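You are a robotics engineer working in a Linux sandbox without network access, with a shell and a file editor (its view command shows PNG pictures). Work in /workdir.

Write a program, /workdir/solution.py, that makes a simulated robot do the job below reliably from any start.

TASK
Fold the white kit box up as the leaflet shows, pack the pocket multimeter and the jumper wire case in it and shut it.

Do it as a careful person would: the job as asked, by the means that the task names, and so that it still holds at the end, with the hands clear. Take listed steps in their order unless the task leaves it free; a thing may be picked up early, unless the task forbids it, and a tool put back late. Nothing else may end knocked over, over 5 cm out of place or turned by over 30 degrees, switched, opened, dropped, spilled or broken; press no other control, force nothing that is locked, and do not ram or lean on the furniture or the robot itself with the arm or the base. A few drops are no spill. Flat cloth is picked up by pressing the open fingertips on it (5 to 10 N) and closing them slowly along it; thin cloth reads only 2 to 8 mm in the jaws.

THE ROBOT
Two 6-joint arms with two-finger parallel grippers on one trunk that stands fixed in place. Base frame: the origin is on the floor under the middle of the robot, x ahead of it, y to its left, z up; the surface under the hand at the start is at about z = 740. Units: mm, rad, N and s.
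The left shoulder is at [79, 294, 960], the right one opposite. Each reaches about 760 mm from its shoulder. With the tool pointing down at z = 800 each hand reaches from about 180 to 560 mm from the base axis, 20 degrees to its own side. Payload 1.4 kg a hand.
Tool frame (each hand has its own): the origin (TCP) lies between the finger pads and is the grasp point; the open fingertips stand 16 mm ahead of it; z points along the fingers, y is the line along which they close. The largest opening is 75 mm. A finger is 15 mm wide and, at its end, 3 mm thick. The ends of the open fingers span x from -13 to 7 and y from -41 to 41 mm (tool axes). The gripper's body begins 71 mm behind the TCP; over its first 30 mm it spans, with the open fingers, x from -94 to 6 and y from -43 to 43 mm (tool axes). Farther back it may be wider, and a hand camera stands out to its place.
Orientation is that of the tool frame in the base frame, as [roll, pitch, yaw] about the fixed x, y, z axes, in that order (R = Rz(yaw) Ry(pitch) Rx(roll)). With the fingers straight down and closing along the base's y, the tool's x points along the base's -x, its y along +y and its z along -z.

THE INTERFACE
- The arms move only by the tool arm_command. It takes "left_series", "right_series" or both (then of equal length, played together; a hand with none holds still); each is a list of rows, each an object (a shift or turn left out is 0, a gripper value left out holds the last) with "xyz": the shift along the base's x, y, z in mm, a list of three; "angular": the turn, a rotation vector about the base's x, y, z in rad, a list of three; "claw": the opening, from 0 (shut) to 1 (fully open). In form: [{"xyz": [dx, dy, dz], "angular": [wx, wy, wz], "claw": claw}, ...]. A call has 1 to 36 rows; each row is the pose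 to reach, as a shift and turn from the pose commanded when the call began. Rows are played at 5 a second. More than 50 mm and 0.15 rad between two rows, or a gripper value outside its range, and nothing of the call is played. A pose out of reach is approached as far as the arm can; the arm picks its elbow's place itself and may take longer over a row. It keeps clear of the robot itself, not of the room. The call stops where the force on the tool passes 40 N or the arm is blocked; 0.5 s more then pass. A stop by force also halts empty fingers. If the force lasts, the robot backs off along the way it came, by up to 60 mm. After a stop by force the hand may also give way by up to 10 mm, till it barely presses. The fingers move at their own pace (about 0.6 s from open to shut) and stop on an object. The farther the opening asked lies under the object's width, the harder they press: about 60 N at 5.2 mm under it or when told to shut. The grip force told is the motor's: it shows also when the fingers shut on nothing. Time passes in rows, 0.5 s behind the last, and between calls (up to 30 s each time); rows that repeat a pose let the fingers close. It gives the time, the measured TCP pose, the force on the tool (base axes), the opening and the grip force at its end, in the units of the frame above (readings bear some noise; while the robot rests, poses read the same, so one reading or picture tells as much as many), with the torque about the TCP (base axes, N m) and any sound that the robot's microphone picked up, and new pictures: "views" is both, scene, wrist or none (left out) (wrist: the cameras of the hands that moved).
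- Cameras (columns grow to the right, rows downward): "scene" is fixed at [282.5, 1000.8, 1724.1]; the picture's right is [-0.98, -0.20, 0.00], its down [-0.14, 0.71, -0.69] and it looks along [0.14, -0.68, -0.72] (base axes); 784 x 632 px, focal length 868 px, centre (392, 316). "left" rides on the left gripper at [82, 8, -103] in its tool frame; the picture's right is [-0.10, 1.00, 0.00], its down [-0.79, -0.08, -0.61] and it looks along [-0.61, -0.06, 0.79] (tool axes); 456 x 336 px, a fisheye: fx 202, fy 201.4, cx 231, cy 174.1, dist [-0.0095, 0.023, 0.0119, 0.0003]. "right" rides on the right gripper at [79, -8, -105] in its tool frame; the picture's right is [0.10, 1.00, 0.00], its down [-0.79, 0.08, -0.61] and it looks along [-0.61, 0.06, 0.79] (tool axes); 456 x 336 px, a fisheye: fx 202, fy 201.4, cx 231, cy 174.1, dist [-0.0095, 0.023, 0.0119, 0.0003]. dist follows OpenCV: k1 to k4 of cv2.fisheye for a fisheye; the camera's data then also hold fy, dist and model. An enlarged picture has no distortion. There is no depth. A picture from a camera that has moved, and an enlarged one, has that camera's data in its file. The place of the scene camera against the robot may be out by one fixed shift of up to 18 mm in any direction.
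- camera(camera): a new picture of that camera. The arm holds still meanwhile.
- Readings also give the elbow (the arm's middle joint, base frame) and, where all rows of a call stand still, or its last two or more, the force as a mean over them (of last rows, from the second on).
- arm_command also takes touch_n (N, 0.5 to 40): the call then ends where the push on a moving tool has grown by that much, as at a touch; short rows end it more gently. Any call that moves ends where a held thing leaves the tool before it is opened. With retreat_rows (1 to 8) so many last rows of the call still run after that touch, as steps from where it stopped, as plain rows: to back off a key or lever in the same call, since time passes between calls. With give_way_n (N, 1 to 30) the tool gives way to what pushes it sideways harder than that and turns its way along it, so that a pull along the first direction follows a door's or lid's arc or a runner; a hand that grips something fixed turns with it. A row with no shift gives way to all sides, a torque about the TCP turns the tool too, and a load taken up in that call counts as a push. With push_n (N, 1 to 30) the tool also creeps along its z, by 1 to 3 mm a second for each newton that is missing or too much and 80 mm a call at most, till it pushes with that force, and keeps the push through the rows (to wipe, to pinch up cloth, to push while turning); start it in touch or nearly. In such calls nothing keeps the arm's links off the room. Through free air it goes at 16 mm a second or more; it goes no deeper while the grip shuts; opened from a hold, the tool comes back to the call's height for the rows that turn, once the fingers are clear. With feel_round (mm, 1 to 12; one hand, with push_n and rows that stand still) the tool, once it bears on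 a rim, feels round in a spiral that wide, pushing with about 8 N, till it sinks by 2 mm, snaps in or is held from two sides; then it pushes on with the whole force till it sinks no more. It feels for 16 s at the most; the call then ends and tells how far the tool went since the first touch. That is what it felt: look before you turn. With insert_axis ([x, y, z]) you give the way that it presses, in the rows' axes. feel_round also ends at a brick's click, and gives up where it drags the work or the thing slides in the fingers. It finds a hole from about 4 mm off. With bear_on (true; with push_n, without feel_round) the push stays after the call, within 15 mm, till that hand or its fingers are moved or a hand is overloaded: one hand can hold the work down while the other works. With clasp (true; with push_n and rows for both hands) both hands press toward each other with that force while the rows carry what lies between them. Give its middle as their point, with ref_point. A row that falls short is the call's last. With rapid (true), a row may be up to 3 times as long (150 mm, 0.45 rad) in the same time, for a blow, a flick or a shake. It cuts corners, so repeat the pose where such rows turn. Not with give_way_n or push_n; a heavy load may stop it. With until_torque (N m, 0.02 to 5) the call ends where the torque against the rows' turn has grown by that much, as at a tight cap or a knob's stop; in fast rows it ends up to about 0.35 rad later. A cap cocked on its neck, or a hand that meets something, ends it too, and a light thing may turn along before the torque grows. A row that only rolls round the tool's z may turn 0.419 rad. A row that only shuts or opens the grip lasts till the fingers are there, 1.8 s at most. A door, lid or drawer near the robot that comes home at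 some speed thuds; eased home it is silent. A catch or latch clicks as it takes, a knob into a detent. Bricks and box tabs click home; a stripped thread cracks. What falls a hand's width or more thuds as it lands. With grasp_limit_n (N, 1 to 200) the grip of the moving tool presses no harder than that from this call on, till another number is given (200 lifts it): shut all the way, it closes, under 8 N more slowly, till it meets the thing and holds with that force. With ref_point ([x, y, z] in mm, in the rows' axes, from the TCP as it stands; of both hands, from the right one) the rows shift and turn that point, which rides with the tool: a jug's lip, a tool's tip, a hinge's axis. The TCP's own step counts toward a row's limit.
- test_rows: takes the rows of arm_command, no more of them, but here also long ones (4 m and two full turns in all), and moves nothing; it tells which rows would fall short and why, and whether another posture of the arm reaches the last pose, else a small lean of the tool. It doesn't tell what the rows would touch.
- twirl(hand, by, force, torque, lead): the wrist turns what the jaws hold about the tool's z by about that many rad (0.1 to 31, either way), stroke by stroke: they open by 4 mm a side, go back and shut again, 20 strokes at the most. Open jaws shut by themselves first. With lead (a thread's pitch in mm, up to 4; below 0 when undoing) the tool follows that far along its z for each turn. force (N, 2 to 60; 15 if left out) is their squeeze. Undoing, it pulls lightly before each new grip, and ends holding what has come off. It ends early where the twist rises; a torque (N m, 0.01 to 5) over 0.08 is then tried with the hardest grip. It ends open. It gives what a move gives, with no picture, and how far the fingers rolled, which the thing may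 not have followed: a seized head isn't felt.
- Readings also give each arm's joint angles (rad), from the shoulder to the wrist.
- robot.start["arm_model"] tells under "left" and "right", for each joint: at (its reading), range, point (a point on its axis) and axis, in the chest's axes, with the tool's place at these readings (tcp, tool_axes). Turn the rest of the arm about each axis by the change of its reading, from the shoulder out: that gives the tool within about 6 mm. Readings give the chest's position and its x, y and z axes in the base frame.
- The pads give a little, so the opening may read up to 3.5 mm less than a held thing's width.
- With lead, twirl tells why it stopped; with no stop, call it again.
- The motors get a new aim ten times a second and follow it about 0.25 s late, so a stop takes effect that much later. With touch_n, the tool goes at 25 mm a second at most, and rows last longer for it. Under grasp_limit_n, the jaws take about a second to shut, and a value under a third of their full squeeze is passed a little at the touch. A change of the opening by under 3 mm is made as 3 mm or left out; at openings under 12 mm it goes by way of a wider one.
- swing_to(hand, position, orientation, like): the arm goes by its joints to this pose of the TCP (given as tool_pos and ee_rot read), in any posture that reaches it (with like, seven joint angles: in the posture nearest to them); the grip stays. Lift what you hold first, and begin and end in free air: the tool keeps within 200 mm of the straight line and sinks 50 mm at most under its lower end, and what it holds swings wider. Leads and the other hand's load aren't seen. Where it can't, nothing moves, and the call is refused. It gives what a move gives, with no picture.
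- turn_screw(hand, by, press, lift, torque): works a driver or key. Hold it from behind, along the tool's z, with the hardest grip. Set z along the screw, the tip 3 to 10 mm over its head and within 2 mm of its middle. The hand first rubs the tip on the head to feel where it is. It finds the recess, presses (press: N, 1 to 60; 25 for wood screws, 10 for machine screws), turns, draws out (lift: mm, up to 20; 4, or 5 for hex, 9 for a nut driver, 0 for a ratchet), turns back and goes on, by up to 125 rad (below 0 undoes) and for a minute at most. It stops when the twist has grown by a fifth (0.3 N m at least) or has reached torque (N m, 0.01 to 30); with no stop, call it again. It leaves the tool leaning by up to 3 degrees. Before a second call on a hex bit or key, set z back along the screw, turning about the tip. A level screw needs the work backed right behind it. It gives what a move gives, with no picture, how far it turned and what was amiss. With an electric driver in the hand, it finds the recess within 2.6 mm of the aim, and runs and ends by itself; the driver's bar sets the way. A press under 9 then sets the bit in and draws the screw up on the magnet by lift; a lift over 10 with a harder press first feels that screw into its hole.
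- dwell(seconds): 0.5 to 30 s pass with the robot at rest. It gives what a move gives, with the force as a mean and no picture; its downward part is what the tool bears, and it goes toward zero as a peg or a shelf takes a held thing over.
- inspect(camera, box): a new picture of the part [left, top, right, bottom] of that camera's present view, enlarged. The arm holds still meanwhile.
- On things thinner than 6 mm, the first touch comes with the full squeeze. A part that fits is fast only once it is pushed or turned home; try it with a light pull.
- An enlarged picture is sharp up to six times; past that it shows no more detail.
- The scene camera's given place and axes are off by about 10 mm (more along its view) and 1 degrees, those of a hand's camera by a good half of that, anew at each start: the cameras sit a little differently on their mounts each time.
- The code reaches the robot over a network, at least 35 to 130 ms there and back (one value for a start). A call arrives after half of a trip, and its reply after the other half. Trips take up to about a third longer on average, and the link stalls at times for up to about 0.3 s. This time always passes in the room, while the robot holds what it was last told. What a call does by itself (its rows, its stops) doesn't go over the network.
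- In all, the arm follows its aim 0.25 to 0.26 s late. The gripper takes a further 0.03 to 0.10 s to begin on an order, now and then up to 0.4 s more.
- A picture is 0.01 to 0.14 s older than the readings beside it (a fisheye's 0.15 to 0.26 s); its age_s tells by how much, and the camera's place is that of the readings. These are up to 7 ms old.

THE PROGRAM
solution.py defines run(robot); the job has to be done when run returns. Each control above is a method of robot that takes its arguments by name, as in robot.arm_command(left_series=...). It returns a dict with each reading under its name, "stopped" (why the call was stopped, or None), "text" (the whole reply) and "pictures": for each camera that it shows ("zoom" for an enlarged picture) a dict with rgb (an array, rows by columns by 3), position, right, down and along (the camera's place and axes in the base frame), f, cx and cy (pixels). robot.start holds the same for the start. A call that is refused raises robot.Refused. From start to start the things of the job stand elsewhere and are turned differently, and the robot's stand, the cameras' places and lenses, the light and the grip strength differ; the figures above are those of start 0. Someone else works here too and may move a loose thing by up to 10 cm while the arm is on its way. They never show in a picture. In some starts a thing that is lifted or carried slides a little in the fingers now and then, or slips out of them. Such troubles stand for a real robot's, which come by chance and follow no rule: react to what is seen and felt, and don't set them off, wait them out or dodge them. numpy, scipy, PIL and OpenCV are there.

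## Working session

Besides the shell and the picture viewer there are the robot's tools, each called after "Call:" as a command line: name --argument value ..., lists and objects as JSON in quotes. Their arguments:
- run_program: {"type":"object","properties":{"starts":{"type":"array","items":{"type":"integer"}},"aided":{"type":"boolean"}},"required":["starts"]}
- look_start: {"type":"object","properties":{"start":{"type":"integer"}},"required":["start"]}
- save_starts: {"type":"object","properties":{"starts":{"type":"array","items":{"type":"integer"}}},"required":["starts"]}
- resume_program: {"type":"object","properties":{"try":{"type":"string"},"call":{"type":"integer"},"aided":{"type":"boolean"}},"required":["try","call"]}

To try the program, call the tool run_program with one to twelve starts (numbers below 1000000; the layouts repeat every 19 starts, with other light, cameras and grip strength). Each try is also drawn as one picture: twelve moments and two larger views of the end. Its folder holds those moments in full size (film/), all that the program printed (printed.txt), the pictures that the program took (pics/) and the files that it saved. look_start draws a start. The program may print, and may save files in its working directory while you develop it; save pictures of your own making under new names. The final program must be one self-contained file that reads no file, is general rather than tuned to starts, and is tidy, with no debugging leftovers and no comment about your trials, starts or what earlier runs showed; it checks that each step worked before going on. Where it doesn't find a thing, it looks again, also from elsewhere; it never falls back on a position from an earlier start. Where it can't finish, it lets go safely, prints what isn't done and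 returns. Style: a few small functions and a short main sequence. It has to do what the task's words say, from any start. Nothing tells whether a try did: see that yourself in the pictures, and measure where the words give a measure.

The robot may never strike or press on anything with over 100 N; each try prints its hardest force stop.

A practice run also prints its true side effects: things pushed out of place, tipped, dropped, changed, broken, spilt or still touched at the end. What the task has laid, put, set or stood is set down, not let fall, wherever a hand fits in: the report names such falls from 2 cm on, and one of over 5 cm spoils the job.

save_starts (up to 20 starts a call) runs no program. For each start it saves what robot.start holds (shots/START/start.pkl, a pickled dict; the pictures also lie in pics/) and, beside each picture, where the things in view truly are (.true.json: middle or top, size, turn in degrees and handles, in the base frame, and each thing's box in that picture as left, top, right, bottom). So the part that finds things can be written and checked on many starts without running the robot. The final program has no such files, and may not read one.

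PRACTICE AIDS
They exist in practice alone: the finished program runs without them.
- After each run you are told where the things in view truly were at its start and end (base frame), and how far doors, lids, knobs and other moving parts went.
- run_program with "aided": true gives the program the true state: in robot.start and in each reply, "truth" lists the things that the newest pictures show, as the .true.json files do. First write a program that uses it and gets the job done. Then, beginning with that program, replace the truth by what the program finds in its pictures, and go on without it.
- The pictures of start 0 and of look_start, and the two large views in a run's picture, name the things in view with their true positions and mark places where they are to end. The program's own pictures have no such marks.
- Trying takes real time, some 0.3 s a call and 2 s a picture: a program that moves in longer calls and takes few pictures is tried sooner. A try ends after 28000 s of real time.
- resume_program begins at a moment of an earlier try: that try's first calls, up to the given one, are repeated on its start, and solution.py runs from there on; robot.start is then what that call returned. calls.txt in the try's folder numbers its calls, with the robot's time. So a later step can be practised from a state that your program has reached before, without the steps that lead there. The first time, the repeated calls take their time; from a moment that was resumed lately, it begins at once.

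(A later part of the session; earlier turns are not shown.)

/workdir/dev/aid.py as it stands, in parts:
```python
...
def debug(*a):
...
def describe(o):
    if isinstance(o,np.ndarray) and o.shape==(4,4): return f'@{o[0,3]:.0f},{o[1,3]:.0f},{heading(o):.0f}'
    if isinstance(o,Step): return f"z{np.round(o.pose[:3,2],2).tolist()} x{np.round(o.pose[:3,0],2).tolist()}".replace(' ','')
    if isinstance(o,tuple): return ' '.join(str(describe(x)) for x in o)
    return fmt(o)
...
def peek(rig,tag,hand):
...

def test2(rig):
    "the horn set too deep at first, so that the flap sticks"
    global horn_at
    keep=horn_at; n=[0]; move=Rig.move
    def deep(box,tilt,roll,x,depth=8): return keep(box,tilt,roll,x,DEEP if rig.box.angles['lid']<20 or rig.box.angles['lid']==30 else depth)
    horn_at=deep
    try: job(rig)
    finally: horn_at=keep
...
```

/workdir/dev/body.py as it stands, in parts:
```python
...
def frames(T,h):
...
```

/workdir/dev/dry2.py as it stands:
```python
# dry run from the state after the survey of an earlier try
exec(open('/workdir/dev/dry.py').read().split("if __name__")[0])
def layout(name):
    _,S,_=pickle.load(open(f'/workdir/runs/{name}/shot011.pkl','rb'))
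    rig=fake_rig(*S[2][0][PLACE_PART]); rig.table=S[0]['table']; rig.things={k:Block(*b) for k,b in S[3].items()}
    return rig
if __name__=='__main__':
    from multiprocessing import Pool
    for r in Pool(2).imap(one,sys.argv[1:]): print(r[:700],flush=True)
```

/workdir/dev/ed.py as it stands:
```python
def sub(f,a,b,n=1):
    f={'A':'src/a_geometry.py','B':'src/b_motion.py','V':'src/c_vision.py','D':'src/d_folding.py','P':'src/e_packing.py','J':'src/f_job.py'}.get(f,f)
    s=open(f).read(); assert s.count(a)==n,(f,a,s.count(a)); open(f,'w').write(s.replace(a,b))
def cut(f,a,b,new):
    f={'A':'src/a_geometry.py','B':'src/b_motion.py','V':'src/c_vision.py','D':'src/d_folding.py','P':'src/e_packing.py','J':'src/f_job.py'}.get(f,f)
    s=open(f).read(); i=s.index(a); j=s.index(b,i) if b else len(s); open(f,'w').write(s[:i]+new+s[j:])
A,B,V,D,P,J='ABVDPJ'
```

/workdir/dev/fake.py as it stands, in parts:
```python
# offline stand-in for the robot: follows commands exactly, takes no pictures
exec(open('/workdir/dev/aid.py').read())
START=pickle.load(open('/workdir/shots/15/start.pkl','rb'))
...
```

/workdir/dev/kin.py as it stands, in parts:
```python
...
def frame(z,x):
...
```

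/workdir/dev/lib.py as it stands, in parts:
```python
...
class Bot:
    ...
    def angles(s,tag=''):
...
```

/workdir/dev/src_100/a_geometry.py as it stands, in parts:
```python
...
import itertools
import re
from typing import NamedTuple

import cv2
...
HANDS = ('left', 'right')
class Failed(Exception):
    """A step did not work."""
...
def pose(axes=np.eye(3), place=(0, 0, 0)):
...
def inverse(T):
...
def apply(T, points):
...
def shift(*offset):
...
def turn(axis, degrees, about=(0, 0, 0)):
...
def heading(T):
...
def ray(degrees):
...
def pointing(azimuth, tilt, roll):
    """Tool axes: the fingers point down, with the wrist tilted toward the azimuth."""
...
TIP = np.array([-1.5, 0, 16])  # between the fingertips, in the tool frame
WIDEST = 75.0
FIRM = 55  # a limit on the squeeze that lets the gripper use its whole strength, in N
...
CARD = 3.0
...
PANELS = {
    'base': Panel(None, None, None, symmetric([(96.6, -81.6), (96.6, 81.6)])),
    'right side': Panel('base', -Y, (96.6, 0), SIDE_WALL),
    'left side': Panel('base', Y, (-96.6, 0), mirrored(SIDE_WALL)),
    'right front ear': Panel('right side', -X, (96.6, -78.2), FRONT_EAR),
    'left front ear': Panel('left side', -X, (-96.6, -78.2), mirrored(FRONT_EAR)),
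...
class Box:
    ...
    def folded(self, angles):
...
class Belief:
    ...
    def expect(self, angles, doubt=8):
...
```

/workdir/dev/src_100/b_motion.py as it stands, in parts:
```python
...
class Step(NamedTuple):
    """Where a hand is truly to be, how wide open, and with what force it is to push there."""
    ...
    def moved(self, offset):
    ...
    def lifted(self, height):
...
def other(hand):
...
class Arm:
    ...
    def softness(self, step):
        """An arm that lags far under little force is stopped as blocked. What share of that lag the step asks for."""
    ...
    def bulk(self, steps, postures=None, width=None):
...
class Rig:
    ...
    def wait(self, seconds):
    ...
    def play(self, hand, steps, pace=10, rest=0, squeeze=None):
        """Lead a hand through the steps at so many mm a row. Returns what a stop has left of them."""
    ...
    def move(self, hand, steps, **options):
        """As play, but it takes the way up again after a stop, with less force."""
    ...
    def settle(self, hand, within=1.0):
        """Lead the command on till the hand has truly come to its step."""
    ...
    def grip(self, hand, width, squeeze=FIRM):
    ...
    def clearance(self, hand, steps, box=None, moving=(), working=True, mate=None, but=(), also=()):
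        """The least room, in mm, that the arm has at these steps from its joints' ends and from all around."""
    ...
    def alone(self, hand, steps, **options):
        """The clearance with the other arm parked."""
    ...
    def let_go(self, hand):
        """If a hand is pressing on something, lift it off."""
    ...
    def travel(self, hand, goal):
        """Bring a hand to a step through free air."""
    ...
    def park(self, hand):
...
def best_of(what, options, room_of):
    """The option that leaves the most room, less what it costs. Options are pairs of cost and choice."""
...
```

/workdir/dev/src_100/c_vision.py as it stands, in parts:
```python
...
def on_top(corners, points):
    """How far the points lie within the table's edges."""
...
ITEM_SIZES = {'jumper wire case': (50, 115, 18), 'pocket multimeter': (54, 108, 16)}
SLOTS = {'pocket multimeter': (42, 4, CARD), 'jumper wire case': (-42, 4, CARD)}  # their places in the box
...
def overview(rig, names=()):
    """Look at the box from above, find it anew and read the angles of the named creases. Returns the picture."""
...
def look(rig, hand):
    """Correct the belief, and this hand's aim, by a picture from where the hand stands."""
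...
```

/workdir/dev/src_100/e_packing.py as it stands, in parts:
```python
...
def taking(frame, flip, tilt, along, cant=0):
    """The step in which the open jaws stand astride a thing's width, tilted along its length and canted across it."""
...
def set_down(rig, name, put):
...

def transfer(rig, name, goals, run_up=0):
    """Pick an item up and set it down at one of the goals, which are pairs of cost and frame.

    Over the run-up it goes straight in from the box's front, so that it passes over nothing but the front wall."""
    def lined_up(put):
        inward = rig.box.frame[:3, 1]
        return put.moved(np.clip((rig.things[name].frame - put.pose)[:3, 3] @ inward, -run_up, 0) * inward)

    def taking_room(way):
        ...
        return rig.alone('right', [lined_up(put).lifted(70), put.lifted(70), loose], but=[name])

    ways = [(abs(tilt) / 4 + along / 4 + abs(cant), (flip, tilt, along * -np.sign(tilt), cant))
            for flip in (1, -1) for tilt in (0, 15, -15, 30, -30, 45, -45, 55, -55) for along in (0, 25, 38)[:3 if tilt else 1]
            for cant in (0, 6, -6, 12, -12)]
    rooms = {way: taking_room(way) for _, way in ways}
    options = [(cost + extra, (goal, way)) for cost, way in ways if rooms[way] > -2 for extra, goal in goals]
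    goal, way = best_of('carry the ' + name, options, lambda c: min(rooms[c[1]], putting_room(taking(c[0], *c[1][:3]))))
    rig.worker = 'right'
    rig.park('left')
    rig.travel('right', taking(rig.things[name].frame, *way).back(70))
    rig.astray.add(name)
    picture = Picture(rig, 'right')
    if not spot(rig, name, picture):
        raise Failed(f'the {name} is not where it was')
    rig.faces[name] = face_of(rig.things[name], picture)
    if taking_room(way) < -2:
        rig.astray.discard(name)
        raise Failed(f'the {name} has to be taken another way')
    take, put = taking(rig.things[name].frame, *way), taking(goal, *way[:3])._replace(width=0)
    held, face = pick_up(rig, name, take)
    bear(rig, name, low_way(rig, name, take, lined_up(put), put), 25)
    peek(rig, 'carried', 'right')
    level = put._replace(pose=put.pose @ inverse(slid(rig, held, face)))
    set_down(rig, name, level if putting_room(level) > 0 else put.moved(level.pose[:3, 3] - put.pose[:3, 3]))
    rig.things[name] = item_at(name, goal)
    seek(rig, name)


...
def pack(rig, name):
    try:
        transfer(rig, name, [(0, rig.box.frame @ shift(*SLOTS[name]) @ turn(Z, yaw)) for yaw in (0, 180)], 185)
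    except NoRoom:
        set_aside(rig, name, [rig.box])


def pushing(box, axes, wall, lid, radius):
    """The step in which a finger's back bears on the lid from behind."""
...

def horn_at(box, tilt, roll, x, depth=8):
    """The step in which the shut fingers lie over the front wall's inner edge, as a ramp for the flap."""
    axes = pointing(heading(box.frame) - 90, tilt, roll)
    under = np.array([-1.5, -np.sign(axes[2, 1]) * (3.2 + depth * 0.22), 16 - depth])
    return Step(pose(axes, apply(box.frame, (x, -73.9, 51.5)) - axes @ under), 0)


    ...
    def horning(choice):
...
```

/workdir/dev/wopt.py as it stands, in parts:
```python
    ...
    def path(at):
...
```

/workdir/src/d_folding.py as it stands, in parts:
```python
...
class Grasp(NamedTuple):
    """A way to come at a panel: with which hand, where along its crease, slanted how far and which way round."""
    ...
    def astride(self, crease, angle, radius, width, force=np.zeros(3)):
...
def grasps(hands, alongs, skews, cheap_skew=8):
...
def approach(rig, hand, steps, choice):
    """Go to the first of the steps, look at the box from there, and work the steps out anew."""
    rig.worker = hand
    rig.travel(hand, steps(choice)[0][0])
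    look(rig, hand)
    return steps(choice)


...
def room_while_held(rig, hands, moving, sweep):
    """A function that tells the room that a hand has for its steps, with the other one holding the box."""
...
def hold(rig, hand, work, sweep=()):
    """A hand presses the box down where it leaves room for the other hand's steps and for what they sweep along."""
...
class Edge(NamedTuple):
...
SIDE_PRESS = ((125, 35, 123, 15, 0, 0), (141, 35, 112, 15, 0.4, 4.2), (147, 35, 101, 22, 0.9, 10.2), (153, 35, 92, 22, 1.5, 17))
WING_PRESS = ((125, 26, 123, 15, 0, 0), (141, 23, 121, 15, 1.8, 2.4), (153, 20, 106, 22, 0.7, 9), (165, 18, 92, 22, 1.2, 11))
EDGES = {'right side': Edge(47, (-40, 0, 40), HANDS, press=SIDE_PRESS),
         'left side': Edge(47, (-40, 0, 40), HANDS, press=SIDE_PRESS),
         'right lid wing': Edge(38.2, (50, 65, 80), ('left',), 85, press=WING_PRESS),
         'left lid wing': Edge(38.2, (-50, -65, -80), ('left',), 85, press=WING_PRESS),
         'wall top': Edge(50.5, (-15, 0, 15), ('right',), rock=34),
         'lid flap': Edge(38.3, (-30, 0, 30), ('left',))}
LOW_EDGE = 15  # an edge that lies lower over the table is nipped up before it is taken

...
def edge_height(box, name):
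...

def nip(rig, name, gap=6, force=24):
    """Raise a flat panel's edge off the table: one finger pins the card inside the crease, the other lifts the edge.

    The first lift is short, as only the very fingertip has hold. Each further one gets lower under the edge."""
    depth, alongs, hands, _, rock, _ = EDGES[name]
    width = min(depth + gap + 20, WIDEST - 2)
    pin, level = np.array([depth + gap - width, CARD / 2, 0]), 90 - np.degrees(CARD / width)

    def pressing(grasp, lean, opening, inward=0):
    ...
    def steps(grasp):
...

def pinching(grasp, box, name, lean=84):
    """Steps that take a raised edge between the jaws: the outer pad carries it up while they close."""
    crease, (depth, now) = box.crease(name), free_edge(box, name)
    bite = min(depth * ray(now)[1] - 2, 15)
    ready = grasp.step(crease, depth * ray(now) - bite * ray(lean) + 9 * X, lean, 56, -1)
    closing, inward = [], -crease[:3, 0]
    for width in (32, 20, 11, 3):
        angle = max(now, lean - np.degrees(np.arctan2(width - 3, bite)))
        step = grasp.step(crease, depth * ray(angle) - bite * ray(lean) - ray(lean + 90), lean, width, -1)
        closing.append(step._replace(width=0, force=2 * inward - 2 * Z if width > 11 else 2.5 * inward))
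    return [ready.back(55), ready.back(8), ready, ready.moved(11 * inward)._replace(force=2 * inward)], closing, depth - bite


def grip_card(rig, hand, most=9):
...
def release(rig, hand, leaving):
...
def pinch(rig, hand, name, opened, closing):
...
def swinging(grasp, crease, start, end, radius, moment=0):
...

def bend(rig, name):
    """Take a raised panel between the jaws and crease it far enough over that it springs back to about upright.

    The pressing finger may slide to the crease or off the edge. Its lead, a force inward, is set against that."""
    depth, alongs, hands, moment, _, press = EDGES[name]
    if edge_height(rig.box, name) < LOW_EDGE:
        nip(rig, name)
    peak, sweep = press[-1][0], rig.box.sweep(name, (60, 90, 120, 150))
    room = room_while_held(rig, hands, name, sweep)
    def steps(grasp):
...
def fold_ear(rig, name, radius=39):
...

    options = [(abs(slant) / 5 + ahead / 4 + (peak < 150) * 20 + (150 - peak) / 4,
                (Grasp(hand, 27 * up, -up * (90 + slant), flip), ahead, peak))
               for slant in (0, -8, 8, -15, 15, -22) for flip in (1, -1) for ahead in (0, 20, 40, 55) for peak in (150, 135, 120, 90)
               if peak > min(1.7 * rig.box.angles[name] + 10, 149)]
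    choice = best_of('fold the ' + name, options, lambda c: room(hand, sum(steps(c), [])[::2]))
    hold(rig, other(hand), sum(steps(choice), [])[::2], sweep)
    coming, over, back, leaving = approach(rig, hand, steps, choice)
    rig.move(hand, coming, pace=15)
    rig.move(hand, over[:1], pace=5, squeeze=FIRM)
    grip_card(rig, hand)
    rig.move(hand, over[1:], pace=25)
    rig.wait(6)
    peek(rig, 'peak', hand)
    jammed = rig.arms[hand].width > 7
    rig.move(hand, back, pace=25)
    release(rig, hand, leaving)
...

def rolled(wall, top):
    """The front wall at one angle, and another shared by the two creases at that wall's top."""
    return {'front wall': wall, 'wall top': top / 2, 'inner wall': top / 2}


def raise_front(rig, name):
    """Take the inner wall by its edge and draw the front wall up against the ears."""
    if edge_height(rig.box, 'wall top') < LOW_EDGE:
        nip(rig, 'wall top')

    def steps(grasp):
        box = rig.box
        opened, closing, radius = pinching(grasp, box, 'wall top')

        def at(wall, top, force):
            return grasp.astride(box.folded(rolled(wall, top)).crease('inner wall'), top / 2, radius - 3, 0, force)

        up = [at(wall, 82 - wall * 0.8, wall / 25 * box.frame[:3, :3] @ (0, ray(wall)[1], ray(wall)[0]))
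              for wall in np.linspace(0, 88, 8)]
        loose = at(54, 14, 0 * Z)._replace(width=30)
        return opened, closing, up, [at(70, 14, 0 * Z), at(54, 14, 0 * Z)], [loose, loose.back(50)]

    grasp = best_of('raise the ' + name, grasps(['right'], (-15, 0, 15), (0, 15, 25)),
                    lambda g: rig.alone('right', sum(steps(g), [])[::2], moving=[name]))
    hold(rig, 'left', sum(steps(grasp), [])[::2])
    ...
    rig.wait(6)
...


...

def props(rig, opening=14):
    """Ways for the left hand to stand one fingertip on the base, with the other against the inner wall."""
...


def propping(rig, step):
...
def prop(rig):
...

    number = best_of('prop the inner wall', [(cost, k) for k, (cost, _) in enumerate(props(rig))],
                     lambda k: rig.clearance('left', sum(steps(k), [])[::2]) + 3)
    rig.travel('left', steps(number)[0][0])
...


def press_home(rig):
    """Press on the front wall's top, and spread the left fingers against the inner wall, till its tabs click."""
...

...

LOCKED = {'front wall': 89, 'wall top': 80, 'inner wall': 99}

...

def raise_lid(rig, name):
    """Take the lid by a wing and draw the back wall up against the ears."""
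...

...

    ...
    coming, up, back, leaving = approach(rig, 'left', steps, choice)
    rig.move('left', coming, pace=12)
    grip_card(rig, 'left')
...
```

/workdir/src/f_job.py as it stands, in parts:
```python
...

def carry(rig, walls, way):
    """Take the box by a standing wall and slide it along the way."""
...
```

```bash
cd /workdir; cat > /tmp/e5.py <<'EOF'
import sys; sys.path.insert(0,'dev')
from ed import *
sub(A,"import re\nfrom typing","import re\nfrom functools import partial\nfrom typing")
cut(D,"def nip(rig, name, gap=6, force=24):","def pinching(",'''class Nip(NamedTuple):
    """A way to raise a flat panel's edge off the table: one finger pins the card inside the crease, the other lifts."""
    name: str
    grasp: Grasp
    force: float = 24
    gap: float = 6  # how far beyond the edge the lifting finger comes down

    @property
    def width(self):
        return min(EDGES[self.name].depth + self.gap + 20, WIDEST - 2)

    def pressing(self, box, lean, opening, inward=0):
        """The step in which the hand is rocked by lean. While it is level, the outer finger bears some of the force."""
        crease, level = box.crease(self.name), 90 - np.degrees(CARD / self.width)
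        pin = np.array([EDGES[self.name].depth + self.gap - self.width, CARD / 2, 0])
        step = self.grasp.step(crease, pin, level + lean, opening, 1, -self.force * Z - inward * crease[:3, 0])
        return step._replace(at=step.at * (1, 1 if lean > 0 else 0.4, 1))

    def shutting(self, box, arm, leans):
        """The jaws shut, and the hand pushes the edge inward as hard as the arm's softness that way allows."""
        best = [min((self.pressing(box, lean, self.width - self.gap, inward) for inward in (7, 5, 3, 1.5, 0)),
                    key=arm.softness) for lean in leans]
        return [step._replace(width=0, force=step.force / arm.softness(step)) for step in best]


def nipping(rig, way):
    edge, down = EDGES[way.name], way.pressing(rig.box, -1, way.width)
    return [down.lifted(50), down.lifted(8), down], [way.pressing(rig.box, edge.rock - 3, edge.depth + 5)]


def lift_edge(rig, way, lean):
    """Close the jaws on the edge and rock the hand. Returns whether they kept hold, and whether the arm was stopped."""
    hand, arm, depth = way.grasp.hand, rig.arms[way.grasp.hand], EDGES[way.name].depth
    (_, near, down), _ = nipping(rig, way)
    rig.move(hand, [near], pace=20, rest=1, squeeze=FIRM)
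    rig.settle(hand)
    rig.move(hand, [down.lifted(-5)], pace=4)
    stopped = rig.play(hand, [down], pace=14)
    for _ in range(3):
        before = arm.width
        stopped = stopped or rig.play(hand, way.shutting(rig.box, arm, [-1]), pace=14, rest=2, squeeze=16)
        if before - 1.5 < arm.width or arm.width < way.width - way.gap - 3:
            break
    peek(rig, ' closed', hand)
    for leans, rest in (([2, 8], 0), ([14], 0), ([lean], 8)):
        held = arm.width > depth - 12 and not stopped
        if held:
            stopped = rig.play(hand, way.shutting(rig.box, arm, leans), pace=4, rest=rest)
    held = held and bool(stopped or arm.width > depth - 12)
    peek(rig, 'rocked', hand)
    opened = arm.step._replace(width=min(max(arm.width, depth) + 12, WIDEST))
    rig.play(hand, [opened, opened.lifted(0)], pace=20)
    rig.move(hand, [arm.step.lifted(4)], pace=20)
    arm.trim *= 0
    return held, bool(stopped)


def nip(rig, name):
    """Raise an edge in three lifts. The first is short, as only the very fingertip has hold; each next one gets lower."""
    def room(way):
        outer_finger = apply(rig.box.crease(name), (edge.depth + way.gap, 0, way.grasp.along))
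        return min(rig.alone(way.grasp.hand, sum(nipping(rig, way), [])), 3 * on_top(rig.table, outer_finger) - 12)

    edge, lifts = EDGES[name], 0
    options = [(cost, Nip(name, grasp)) for cost, grasp in grasps(edge.hands, edge.alongs, (0, 12, 24), 2)]
    way = best_of('raise the ' + name, options, room)
    hand = way.grasp.hand
    if len(edge.hands) == 1:
        hold(rig, other(hand), sum(nipping(rig, way), []))
    else:
        rig.park(other(hand))
    approach(rig, hand, nipping, way)
    for _ in range(5):
        if lifts < 3:
            held, stopped = lift_edge(rig, way, edge.rock * (1 if lifts else 0.73))
            lifts, way = lifts + held, way._replace(force=way.force * (0.88 if stopped else 1))
    rig.move(hand, [rig.arms[hand].step.lifted(45)], pace=20)
    angle = 24 if lifts > 1 else 10
    rig.belief.expect({name: angle / 4, 'inner wall': angle * 0.75} if name == 'wall top' else {name: angle})


''')
sub(D,'''    rig.travel(hand, steps(choice)[0][0])
    look(rig, hand)
    return steps(choice)
''','''    rig.travel(hand, steps(rig, choice)[0][0])
    look(rig, hand)
    return steps(rig, choice)


def sampled(stages):
    """Every second step of a move's stages, which is enough to check its room."""
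    return sum(stages, [])[::2]
''')
sub(D,'''    """Go to the first of the steps, look at the box from there, and work the steps out anew."""''',
'''    """Go to the first of the steps for a choice, look at the box from there, and work the steps out anew."""''')
cut(D,"def bend(rig, name):","def rolled(",'''def bending(rig, choice):
    """Steps that take a raised panel, swing it over, press it down with one finger and let it come back."""
    name, grasp = choice
    edge, crease = EDGES[name], rig.box.crease(name)

    def pressing(angle, radius, lean, width, inward=0, down=0):
        force = edge.moment / edge.press[0][1] * ray(angle + 90) * (angle > 120)
        force -= (inward + rig.leads[name] * (down > 0), down, 0)
        return grasp.step(crease, radius * ray(angle) + CARD / 2 * ray(angle - 90), lean, width, -1, crease[:3, :3] @ force)

    opened, closing, bitten = pinching(grasp, rig.box, name)
    down = [pressing(*stage) for stage in edge.press]
    if edge.press is SIDE_PRESS:
        back = [pressing(angle, edge.depth - 12, 92, width) for angle, width in ((140, 26), (115, 30), (0.53 * 153, 34))]
    else:
        back = [down[-1].lifted(height) for height in (0, 15, 30)]
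    return opened, closing, swinging(grasp, crease, 85, 124, bitten, edge.moment), down, back + [back[-1].back(50)]


def bend(rig, name):
    """Crease a panel far enough over that it springs back to about upright.

    The pressing finger may slide to the crease or off the edge. Its lead, a force inward, is set against that."""
    if edge_height(rig.box, name) < LOW_EDGE:
        nip(rig, name)
    edge, sweep = EDGES[name], rig.box.sweep(name, (60, 90, 120, 150))
    room = room_while_held(rig, edge.hands, name, sweep)
    grasp = best_of('bend the ' + name, grasps(edge.hands, edge.alongs, (0, 15, 25, 35)),
                    lambda g: room(g.hand, sampled(bending(rig, (name, g)))))
    hand, arm = grasp.hand, rig.arms[grasp.hand]
    hold(rig, other(hand), sampled(bending(rig, (name, grasp))), sweep)
    opened, closing, over, down, back = approach(rig, hand, bending, (name, grasp))
    pinch(rig, hand, name, opened, closing)
    rig.move(hand, over, pace=20)
    rig.move(hand, down[:1], pace=50, rest=1)
    peek(rig, 'in', hand)
    rig.move(hand, down[1:], pace=10)
    at_crease = apply(inverse(rig.box.crease(name)) @ arm.pose, down[-1].at)[0] > -13
    rig.leads[name] += 0.8 if at_crease else -0.6 * (edge.press is WING_PRESS)
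    debug(' lead', apply(inverse(rig.box.crease(name)) @ arm.pose, down[-1].at), rig.leads[name])
    rig.wait(7)
    peek(rig, 'peak', hand)
    arm.trim *= 0
    rig.move(hand, back, pace=14)
    rig.belief.expect({name: SET * (124 if at_crease else edge.press[-1][0]),
                       **{ear: -15 for ear, panel in PANELS.items() if panel.parent == name}})


FLAP_PEAK = 129


def flap_bending(rig, grasp):
    crease = rig.box.crease('lid flap')
    opened, closing, radius = pinching(grasp, rig.box, 'lid flap')
    back = swinging(grasp, crease, FLAP_PEAK, 0.62 * FLAP_PEAK, radius)
    loose = back[-1]._replace(width=30)
    return opened, closing, swinging(grasp, crease, 85, FLAP_PEAK, radius), back, [loose, loose.back(50)]


def bend_flap(rig, name):
    """Crease the flap so that it rests short of square, to spring against the front wall and hold the lid shut."""
    if edge_height(rig.box, name) < LOW_EDGE:
        nip(rig, name)
    grasp = best_of('bend the flap', grasps(['left'], EDGES[name].alongs, (0, 15, 25)),
                    lambda g: rig.alone('left', sampled(flap_bending(rig, g)), moving=[name]))
    hold(rig, 'right', sum(flap_bending(rig, grasp)[:3], []), rig.box.sweep(name, (90, FLAP_PEAK)))
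    opened, closing, over, back, leaving = approach(rig, 'left', flap_bending, grasp)
    pinch(rig, 'left', name, opened, closing)
    rig.move('left', over, pace=20)
    rig.settle('left', 3)
    rig.wait(7)
    peek(rig, 'peak', 'left')
    rig.arms['left'].trim *= 0
    rig.move('left', back, pace=20)
    release(rig, 'left', leaving)
    rig.belief.expect({name: SET * FLAP_PEAK})


def ear_folding(rig, choice, radius=39):
    """Steps that roll an ear round its upright crease, lifted a little so that its tip passes over the slot in the base."""
    name, grasp, ahead, peak = choice
    crease, now = rig.box.crease(name), rig.box.angles[name]
    opened = grasp.step(crease, radius * ray(now), now + ahead, 44)
    lean = ray(max(rig.box.angles[PANELS[name].parent] - 82, 0))[1]
    over, back = ([step.moved(lean * max((step.pose[:3, 3] - crease[:3, 3]) @ crease[:3, 1], 0) * Z)
                   for step in swinging(grasp, crease, *ends, radius)] for ends in ((now + ahead, peak), (peak, 0.58 * peak)))
    loose = back[-1]._replace(width=24)
    return [opened.back(35), opened], over, back, [loose, loose.back(35)]


def fold_ear(rig, name):
    """Take an ear between the jaws from above and fold it in."""
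    hand = 'right' if 'front' in name else 'left'
    up, sweep = np.sign(rig.box.crease(name)[2, 2]), rig.box.sweep(name, (90, 120, 150))
    room = room_while_held(rig, [hand], PANELS[name].parent, sweep)
    options = [(abs(slant) / 5 + ahead / 4 + (peak < 150) * 20 + (150 - peak) / 4,
                (name, Grasp(hand, 27 * up, -up * (90 + slant), flip), ahead, peak))
               for slant in (0, -8, 8, -15, 15, -22) for flip in (1, -1) for ahead in (0, 20, 40, 55)
               for peak in (150, 135, 120, 90) if peak > min(1.7 * rig.box.angles[name] + 10, 149)]
    choice = best_of('fold the ' + name, options, lambda c: room(hand, sampled(ear_folding(rig, c))))
    hold(rig, other(hand), sampled(ear_folding(rig, choice)), sweep)
    coming, over, back, leaving = approach(rig, hand, ear_folding, choice)
    rig.move(hand, coming, pace=15)
    rig.move(hand, over[:1], pace=5, squeeze=FIRM)
    grip_card(rig, hand)
    rig.move(hand, over[1:], pace=25)
    rig.wait(6)
    peek(rig, 'peak', hand)
    jammed = rig.arms[hand].width > 7
    rig.move(hand, back, pace=25)
    release(rig, hand, leaving)
    rig.belief.expect({name: SET * (94 if jammed else choice[-1])}, 3)


''')
sub(D,"LOW_EDGE = 15 ","SET = 0.59  # the share of its farthest angle that a crease keeps\nLOW_EDGE = 15 ")
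cut(D,"def raise_front(rig, name):","def props(",'''def front_raising(rig, grasp):
    box = rig.box
    opened, closing, radius = pinching(grasp, box, 'wall top')

    def at(wall, top, force=0 * Z):
        return grasp.astride(box.folded(rolled(wall, top)).crease('inner wall'), top / 2, radius - 3, 0, force)

    up = [at(wall, 82 - wall * 0.8, wall / 25 * box.frame[:3, :3] @ (0, ray(wall)[1], ray(wall)[0]))
          for wall in np.linspace(0, 88, 8)]
    loose = at(54, 14)._replace(width=30)
    return opened, closing, up, [at(70, 14), at(54, 14)], [loose, loose.back(50)]


def raise_front(rig, name):
    """Take the inner wall by its edge and draw the front wall up against the ears."""
    if edge_height(rig.box, 'wall top') < LOW_EDGE:
        nip(rig, 'wall top')
    grasp = best_of('raise the ' + name, grasps(['right'], (-15, 0, 15), (0, 15, 25)),
                    lambda g: rig.alone('right', sampled(front_raising(rig, g)), moving=[name]))
    hold(rig, 'left', sampled(front_raising(rig, grasp)))
    opened, closing, up, back, leaving = approach(rig, 'right', front_raising, grasp)
    pinch(rig, 'right', 'wall top', opened, closing)
    rig.move('right', up, pace=12)
    rig.wait(6)
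    peek(rig, 'peak', 'right')
    rig.move('right', back, pace=12)
    release(rig, 'right', leaving)
    rig.belief.expect({name: 44, 'wall top': 0, 'inner wall': 24}, 5)


def rolling(rig, grasp):
    """Steps in which one finger rolls the inner wall over the ears and the other backs the front wall."""
    box, crease, now = rig.box, rig.box.crease('front wall'), rig.box.angles['front wall']

    def at(inward, height, width, lean=90, push=(0, 0), finger=1):
        return grasp.step(crease, np.array([-inward, height, 0]), lean, width, finger, -crease[:3, :3] @ (*push, 0))

    def behind(wall, off, lean):
        inner = inverse(crease) @ box.folded({'front wall': wall}).frames['inner wall']
        outward, height, _ = apply(inner, (0, -163.3, CARD / 2 - off))
        return at(-outward, height, 56, lean)

    def under(wall, off, lean, width, push=(0, 0)):
        outward, height, _ = 30 * ray(wall) + (CARD / 2 + off) * ray(wall - 90)
        return at(-outward, height, width, lean, push, -1)

    if box.angles['wall top'] + box.angles['inner wall'] < 70:
        near = behind(now, 24, 75)
        over = [behind(now, 10, 75), behind(70, 9, 85), behind(90, 6, 90),
                at(28, 63, 56, push=(1, 4)), at(30, 48, 56, push=(1, 6)), at(29, 36, 48, push=(0, 7))]
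    else:  # a wall that is curled already has to be raised by the outer finger
        near = under(min(now, 55), 12, 55, 74)
        over = [under(min(now, 55), 0, 55, 74), under(70, 0, 55, 74, (3, -1)), under(90, 0, 55, 74, (4, 0)),
                under(90, 0, 55, 44, (4, 0)), under(90, 0, 73, 38, (3, 4)), under(90, 0, 90, 34, (2, 7))]
    down = [at(24, 26, 28, push=(0, 7)), at(16, 12, 19, push=(0, 5)), at(8, 8, 11, push=(0, 2))]
    down = [step._replace(width=0) for step in down]
    return [near.back(60), near], over, down, [down[-1]._replace(force=-15 * Z)]


def roll_over(rig):
    """Roll the inner wall down, and squeeze it and the front wall together."""
    def room(grasp):
        way, shut = sum(rolling(rig, grasp), []), rig.box.folded(rolled(90, 180))
        mate = rig.arms['right'].bulk(way[-1:])
        return min(rig.alone('right', way[:-2], moving=['front wall']),
                   max(rig.clearance('left', sampled(propping(rig, step)), shut, mate=mate) for _, step in props(rig)[::5]))

    grasp = best_of('roll the wall over', grasps(['right'], (-45, 0, 45), (0, 12, 24), 3), room)
    hold(rig, 'left', sum(rolling(rig, grasp), []))
    coming, over, squeezing, holding = approach(rig, 'right', rolling, grasp)
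    rig.belief.expect(rolled(55, 100), 15)
    rig.move('right', coming, pace=20)
    rig.move('right', over, pace=10)
    peek(rig, 'over', 'right')
    rig.move('right', squeezing[:1], pace=10, rest=3, squeeze=10)
    rig.move('right', squeezing[1:], pace=6, rest=6, squeeze=FIRM)
    rig.move('right', holding, pace=14)
    peek(rig, 'squeezed', 'right')
    if not 6 < rig.arms['right'].width < 16:
        raise Failed('the inner wall did not come down')
    rig.belief.expect({'front wall': 90, 'wall top': 60, 'inner wall': 120}, 4)


''')
sub(D,"lambda k: rig.clearance('left', sum(steps(k), [])[::2]) + 3)","lambda k: rig.clearance('left', sampled(steps(k))) + 3)")
cut(D,"def press_home(rig):","LOCKED = ",'''def top_pressing(rig, choice):
    x, azimuth, tilt, roll = choice
    axes = pointing(heading(rig.box.frame) + azimuth, tilt, roll - azimuth)
    step = Step(pose(axes, apply(rig.box.frame, (x, -72.5, 53)) - axes @ TIP), 0, -28 * Z)
    return [step.lifted(30), step.lifted(8)], [step]


def work_tabs_in(rig, propped, top):
    """Press on the front wall's top, and spread the left fingers against the inner wall, till its tabs click."""
    def spread(*widths):
        for width in widths:
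            if not rig.clicks:
                rig.move('left', [propped._replace(width=width)], rest=2)
                peek(rig, 'push', 'left')

    def close_up():
        """Each push drives the left fingertip back a little. Slide it up to the inner wall again."""
        if not rig.clicks:
            rig.move('left', [propped.lifted(2)._replace(force=-6 * rig.box.frame[:3, 1])], pace=16, rest=2)
            rig.move('left', [propped], pace=16)
            peek(rig, 'seated', 'left')

    def press(force):
        if not rig.clicks:
            rig.move('right', [top._replace(force=-force * Z)], pace=12)
            peek(rig, 'press', 'right')

    press(24)
    spread(18, 22, 16, 26, 14)
    for width in (21, 23, 25, 25):  # the tabs slide best under a light press, and go in under a firm one
        close_up()
        spread(21, 16)
        press(9)
        spread(width)
        press(26)
        spread(width + 3, 14)


def press_home(rig):
    """The right hand lets go of the walls and presses on their top. It stays there till the left one has come free."""
    propped, eased = rig.arms['left'].step, rig.arms['right'].step.lifted(0)
    rig.move('right', [eased], pace=16, rest=1)
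    rig.grip('right', 40)
    rig.move('right', [eased._replace(width=40).lifted(75)], pace=20)
    options = [(tilt / 3 + abs(x) / 30 + abs(abs(roll) - 90) / 10, (x, azimuth, tilt, roll))
               for tilt, azimuth in ((0, 0), (15, -45), (15, -135), (25, 180), (25, 0))
               for roll in (90, -90, 55, -55, 125, -125) for x in (0, -45, 45)]
    choice = best_of('press the wall home', options, lambda c: rig.clearance('right', sampled(top_pressing(rig, c))))
    coming, (top,) = approach(rig, 'right', top_pressing, choice)
    rig.move('right', coming, pace=10, rest=1)
    rig.settle('right', 1.5)
    rig.move('right', [top._replace(force=-3 * Z)], pace=4)
    work_tabs_in(rig, propped, top)
    rig.move('right', [top._replace(force=-12 * Z)], pace=12)
    rig.move('left', [propped], rest=2)
    rig.move('left', [propped.lifted(0), propped.back(60)], pace=20)
    rig.move('right', [top.lifted(0), top.lifted(60)], pace=20)


''')
cut(D,"def raise_lid(rig, name):","    rig.move('left', coming, pace=12)",'''def lid_raising(rig, choice):
    box, (wing, grasp) = rig.box, choice

    def at(wall, lid, force=0):
        raised = box.folded({'back wall': wall, 'lid': lid})
        return grasp.astride(raised.crease(wing), box.angles[wing], 25, 0, force * raised.frames['lid'][:3, 2])

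    up = [at(wall, wall / 12, wall / 90) for wall in np.linspace(box.angles['back wall'], 64, 9)]
    opened, loose = up[0]._replace(width=40), at(38, 0)._replace(width=30)
    return [opened.back(50), opened], up, [at(50, 0), at(38, 0)], [loose, loose.back(45)]


def raise_lid(rig, name):
    """Take the lid by a wing and draw the back wall up against the ears."""
    options = [(abs(skew - 35) / 8, (wing, Grasp('left', side * along, side * skew, flip)))
               for wing, side in (('right lid wing', 1), ('left lid wing', -1))
               for along in (40, 60) for skew in (30, 38, 46) for flip in (1, -1)]
    choice = best_of('raise the lid', options, lambda c: rig.alone('left', sampled(lid_raising(rig, c)), moving=[name]))
    hold(rig, 'right', lid_raising(rig, choice)[1], rig.box.sweep(name, (45, 75)))
    coming, up, back, leaving = approach(rig, 'left', lid_raising, choice)
''')
cut(P,"def transfer(rig, name, goals, run_up=0):","    rig.worker = 'right'",'''def lined_up(rig, name, put, run_up):
    """The step from which an item goes straight in from the box's front, over nothing but the front wall."""
    inward = rig.box.frame[:3, 1]
    return put.moved(np.clip((rig.things[name].frame - put.pose)[:3, 3] @ inward, -run_up, 0) * inward)


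def taking_room(rig, name, way):
    take = taking(rig.things[name].frame, *way)
    return rig.alone('right', [take, take.back(70)], but=[name])


def putting_room(rig, name, put, run_up):
    loose = put._replace(width=ITEM_SIZES[name][0] + 10)
    return rig.alone('right', [lined_up(rig, name, put, run_up).lifted(70), put.lifted(70), loose], but=[name])


def plan_transfer(rig, name, goals, run_up):
    """The best of the goals for an item, and the way to hold it."""
    ways = [(abs(tilt) / 4 + along / 4 + abs(cant), (flip, tilt, along * -np.sign(tilt), cant))
            for flip in (1, -1) for tilt in (0, 15, -15, 30, -30, 45, -45, 55, -55)
            for along in (0, 25, 38)[:3 if tilt else 1] for cant in (0, 6, -6, 12, -12)]
    rooms = {way: taking_room(rig, name, way) for _, way in ways}
    options = [(cost + extra, (goal, way)) for cost, way in ways if rooms[way] > -2 for extra, goal in goals]
    return best_of('carry the ' + name, options,
                   lambda c: min(rooms[c[1]], putting_room(rig, name, taking(c[0], *c[1][:3]), run_up)))


def transfer(rig, name, goals, run_up=0):
    """Pick an item up and set it down at one of the goals, which are pairs of cost and frame."""
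    goal, way = plan_transfer(rig, name, goals, run_up)
''')
sub(P,"    if taking_room(way) < -2:","    if taking_room(rig, name, way) < -2:")
sub(P,"take, lined_up(put), put), 25)","take, lined_up(rig, name, put, run_up), put), 25)")
sub(P,"    set_down(rig, name, level if putting_room(level) > 0 else put.moved(level.pose[:3, 3] - put.pose[:3, 3]))",
"""    if putting_room(rig, name, level, 0) <= 0:
        level = put.moved(level.pose[:3, 3] - put.pose[:3, 3])
    set_down(rig, name, level)""")
sub(P,"""    try:
        transfer(rig, name, [(0, rig.box.frame @ shift(*SLOTS[name]) @ turn(Z, yaw)) for yaw in (0, 180)], 185)""",
"""    \"\"\"Put an item in its slot. If no hold suits both places, set it aside to take it anew.\"\"\"
    try:
        transfer(rig, name, [(0, rig.box.frame @ shift(*SLOTS[name]) @ turn(Z, yaw)) for yaw in (0, 180)], run_up=185)""")
cut(P,"def horn_at(",None,'''def horning(rig, choice, depth=8):
    """Steps that lay the shut fingers over the front wall's inner edge, as a ramp for the flap, and take them out."""
    tilt, roll, x = choice
    axes, inward = pointing(heading(rig.box.frame) - 90, tilt, roll), rig.box.frame[:3, 1]
    under = np.array([-1.5, -np.sign(axes[2, 1]) * (3.2 + depth * 0.22), 16 - depth])
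    horn = Step(pose(axes, apply(rig.box.frame, (x, -73.9, 51.5)) - axes @ under), 0)
    return [horn.moved(30 * Z + 6 * inward), horn.moved(6 * inward)], [horn._replace(force=-2 * Z), horn.back(40)]


def lid_closing(rig, choice):
    box, (roll, lean) = rig.box, choice
    wall, lid = box.angles['back wall'], box.angles['lid']

    def at(wall, lid):
        share = np.clip((wall + lid - 100) / 50, 0, 1)
        return pushing(box, pointing(heading(box.frame) + 90, lean * share, roll), wall, lid, 125 - 20 * share)

    first = at(wall, lid).moved(22 * box.frame[:3, 1])
    up = [at(angle, lid) for angle in np.linspace(wall, 90, 5)]
    return [first.lifted(50), first], up + [at(90, angle) for angle in np.linspace(lid, 68, 8)], [at(90, 78), at(90, 90)]


def tuck_flap(rig, horn, almost):
    """The right fingers draw the flap's edge in, and the left ones press on the lid till it has slid down them."""
    inward = rig.box.frame[:3, 1]
    rig.move('right', [horn.moved(14 * horn.pose[:3, 2] + 3 * inward)], pace=3, rest=2)
    peek(rig, 'drawn', 'right')
    for force in (2, 5, 8, 12):
        rig.move('left', [almost._replace(force=-force * (inward / 4 + Z))], pace=8, rest=2)
        peek(rig, 'pressed', 'left')
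        if rig.arms['left'].pose[2, 3] > almost.pose[2, 3] + 19:
            rig.let_go('left')
            raise Failed('the flap does not slide in')


def press_lid(rig, shut, withdrawn):
    """Hold the lid down while the right fingers come out from under it, and press it home."""
    down = -(rig.box.frame[:3, 1] / 3 + Z)
    rig.move('left', [shut._replace(force=8 * down)], pace=8)
    rig.move('right', [withdrawn], pace=5)
    peek(rig, 'out', 'left')
    rig.park('right')
    rig.move('left', [shut._replace(force=12 * down)], pace=8)
    rig.wait(6)
    rig.move('left', [shut], pace=10)
    rig.move('left', [shut.lifted(12)], pace=4)
    rig.move('left', [shut.lifted(90)], pace=10)


def shut_lid(rig, name):
    """The left hand swings the lid over and presses it down, while the right one guides its flap in."""
    def room(choice):
        horn, (coming, over, down) = horning(rig, choice[0])[1], lid_closing(rig, choice[1])
        mate = rig.arms['right'].bulk(horn)
        return min(rig.clearance('left', sampled([coming, over]) + down, moving=['back wall'], mate=mate),
                   rig.alone('right', horn))

    options = [(tilt - 30 + abs(x) / 8 + (lean - 25) / 3, ((tilt, flip, x), (roll, lean))) for tilt, flip, x, roll, lean
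               in itertools.product((30, 35), (90, -90), (0, -25, 25), (90, -90), (25, 35))]
    for_right, for_left = best_of('shut the lid', options, room)
    coming, (horn, withdrawn) = approach(rig, 'right', horning, for_right)
    rig.move('right', coming, pace=8, squeeze=FIRM)
    rig.settle('right')
    rig.move('right', [horn], pace=3)
    peek(rig, 'horn', 'right')
    coming, over, (almost, shut) = approach(rig, 'left', lid_closing, for_left)
    rig.belief.expect({'back wall': 50, name: 30}, 12)
    rig.move('left', coming, pace=15, squeeze=FIRM)
    rig.move('left', over, pace=12)
    peek(rig, 'over', 'left')
    tuck_flap(rig, horn, almost)
    press_lid(rig, shut, withdrawn)
    rig.belief.expect({'back wall': 88, name: 93}, 3)
    try:
        overview(rig)
    except Failed:  # a lid that does not hold springs back
        rig.belief.expect({'back wall': 51, name: 55}, 6)
''')
cut(J,"def carry(rig, walls, way):","    rig.move(hand, coming, pace=15)",'''def carrying(rig, choice):
    way, wall, grasp = choice
    held = [grasp.astride(box.crease(wall), box.angles[wall], 27, 0) for box in [rig.box] + way[1:]]
    opened, loose = (step._replace(width=30) for step in (held[0], held[-1]))
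    return [opened.back(50), opened], held[1:], [loose, loose.back(50)]


def carry(rig, walls, way):
    """Take the box by a standing wall and slide it along the way."""
    def room(choice):
        (_, wall, grasp), (coming, _, leaving) = choice, carrying(rig, choice)
        return min(rig.alone(grasp.hand, part, box=box, moving=[wall]) for part, box in ((coming, way[0]), (leaving, way[-1])))

    options = [(cost, (way, wall, grasp)) for wall in walls for cost, grasp in grasps(HANDS, (-35, 0, 35), (0, 15, 25, 35))]
    choice = best_of('move the box', options, room)
    hand = choice[-1].hand
    rig.park(other(hand))
    coming, held, leaving = approach(rig, hand, carrying, choice)
''')
sub(A,"from functools import partial\n","")
sub('dev/aid.py',"    if isinstance(o,tuple): return ' '.join","    if isinstance(o,list): return '.'\n    if isinstance(o,tuple): return ' '.join")
cut('dev/aid.py',"def test2(rig):",None,"")
EOF
python /tmp/e5.py; OMP_NUM_THREADS=1 timeout 550 python dev/regress.py
```

```text
096_start57 422 422 same  carried 382,55,-2.0; The box is folded up, packed and shut.
096_start60 457 457 same  carried 402,55,-8.0; The box is folded up, packed and shut.
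096_start79 457 457 same  carried 402,55,-8.0; The box is folded up, packed and shut.
096_start61 434 434 same  carried 387,55,-8.0; The box is folded up, packed and shut.
```

```bash
cd /workdir && cp -r src dev/src_101 && python dev/build.py && python -m py_compile solution.py && wc solution.py && (python -m pyflakes solution.py 2>/dev/null || echo no pyflakes) && grep -n "debug\|peek(" solution.py | head
```

```text
2048 lines
 2047 12426 97817 solution.py
no pyflakes
```

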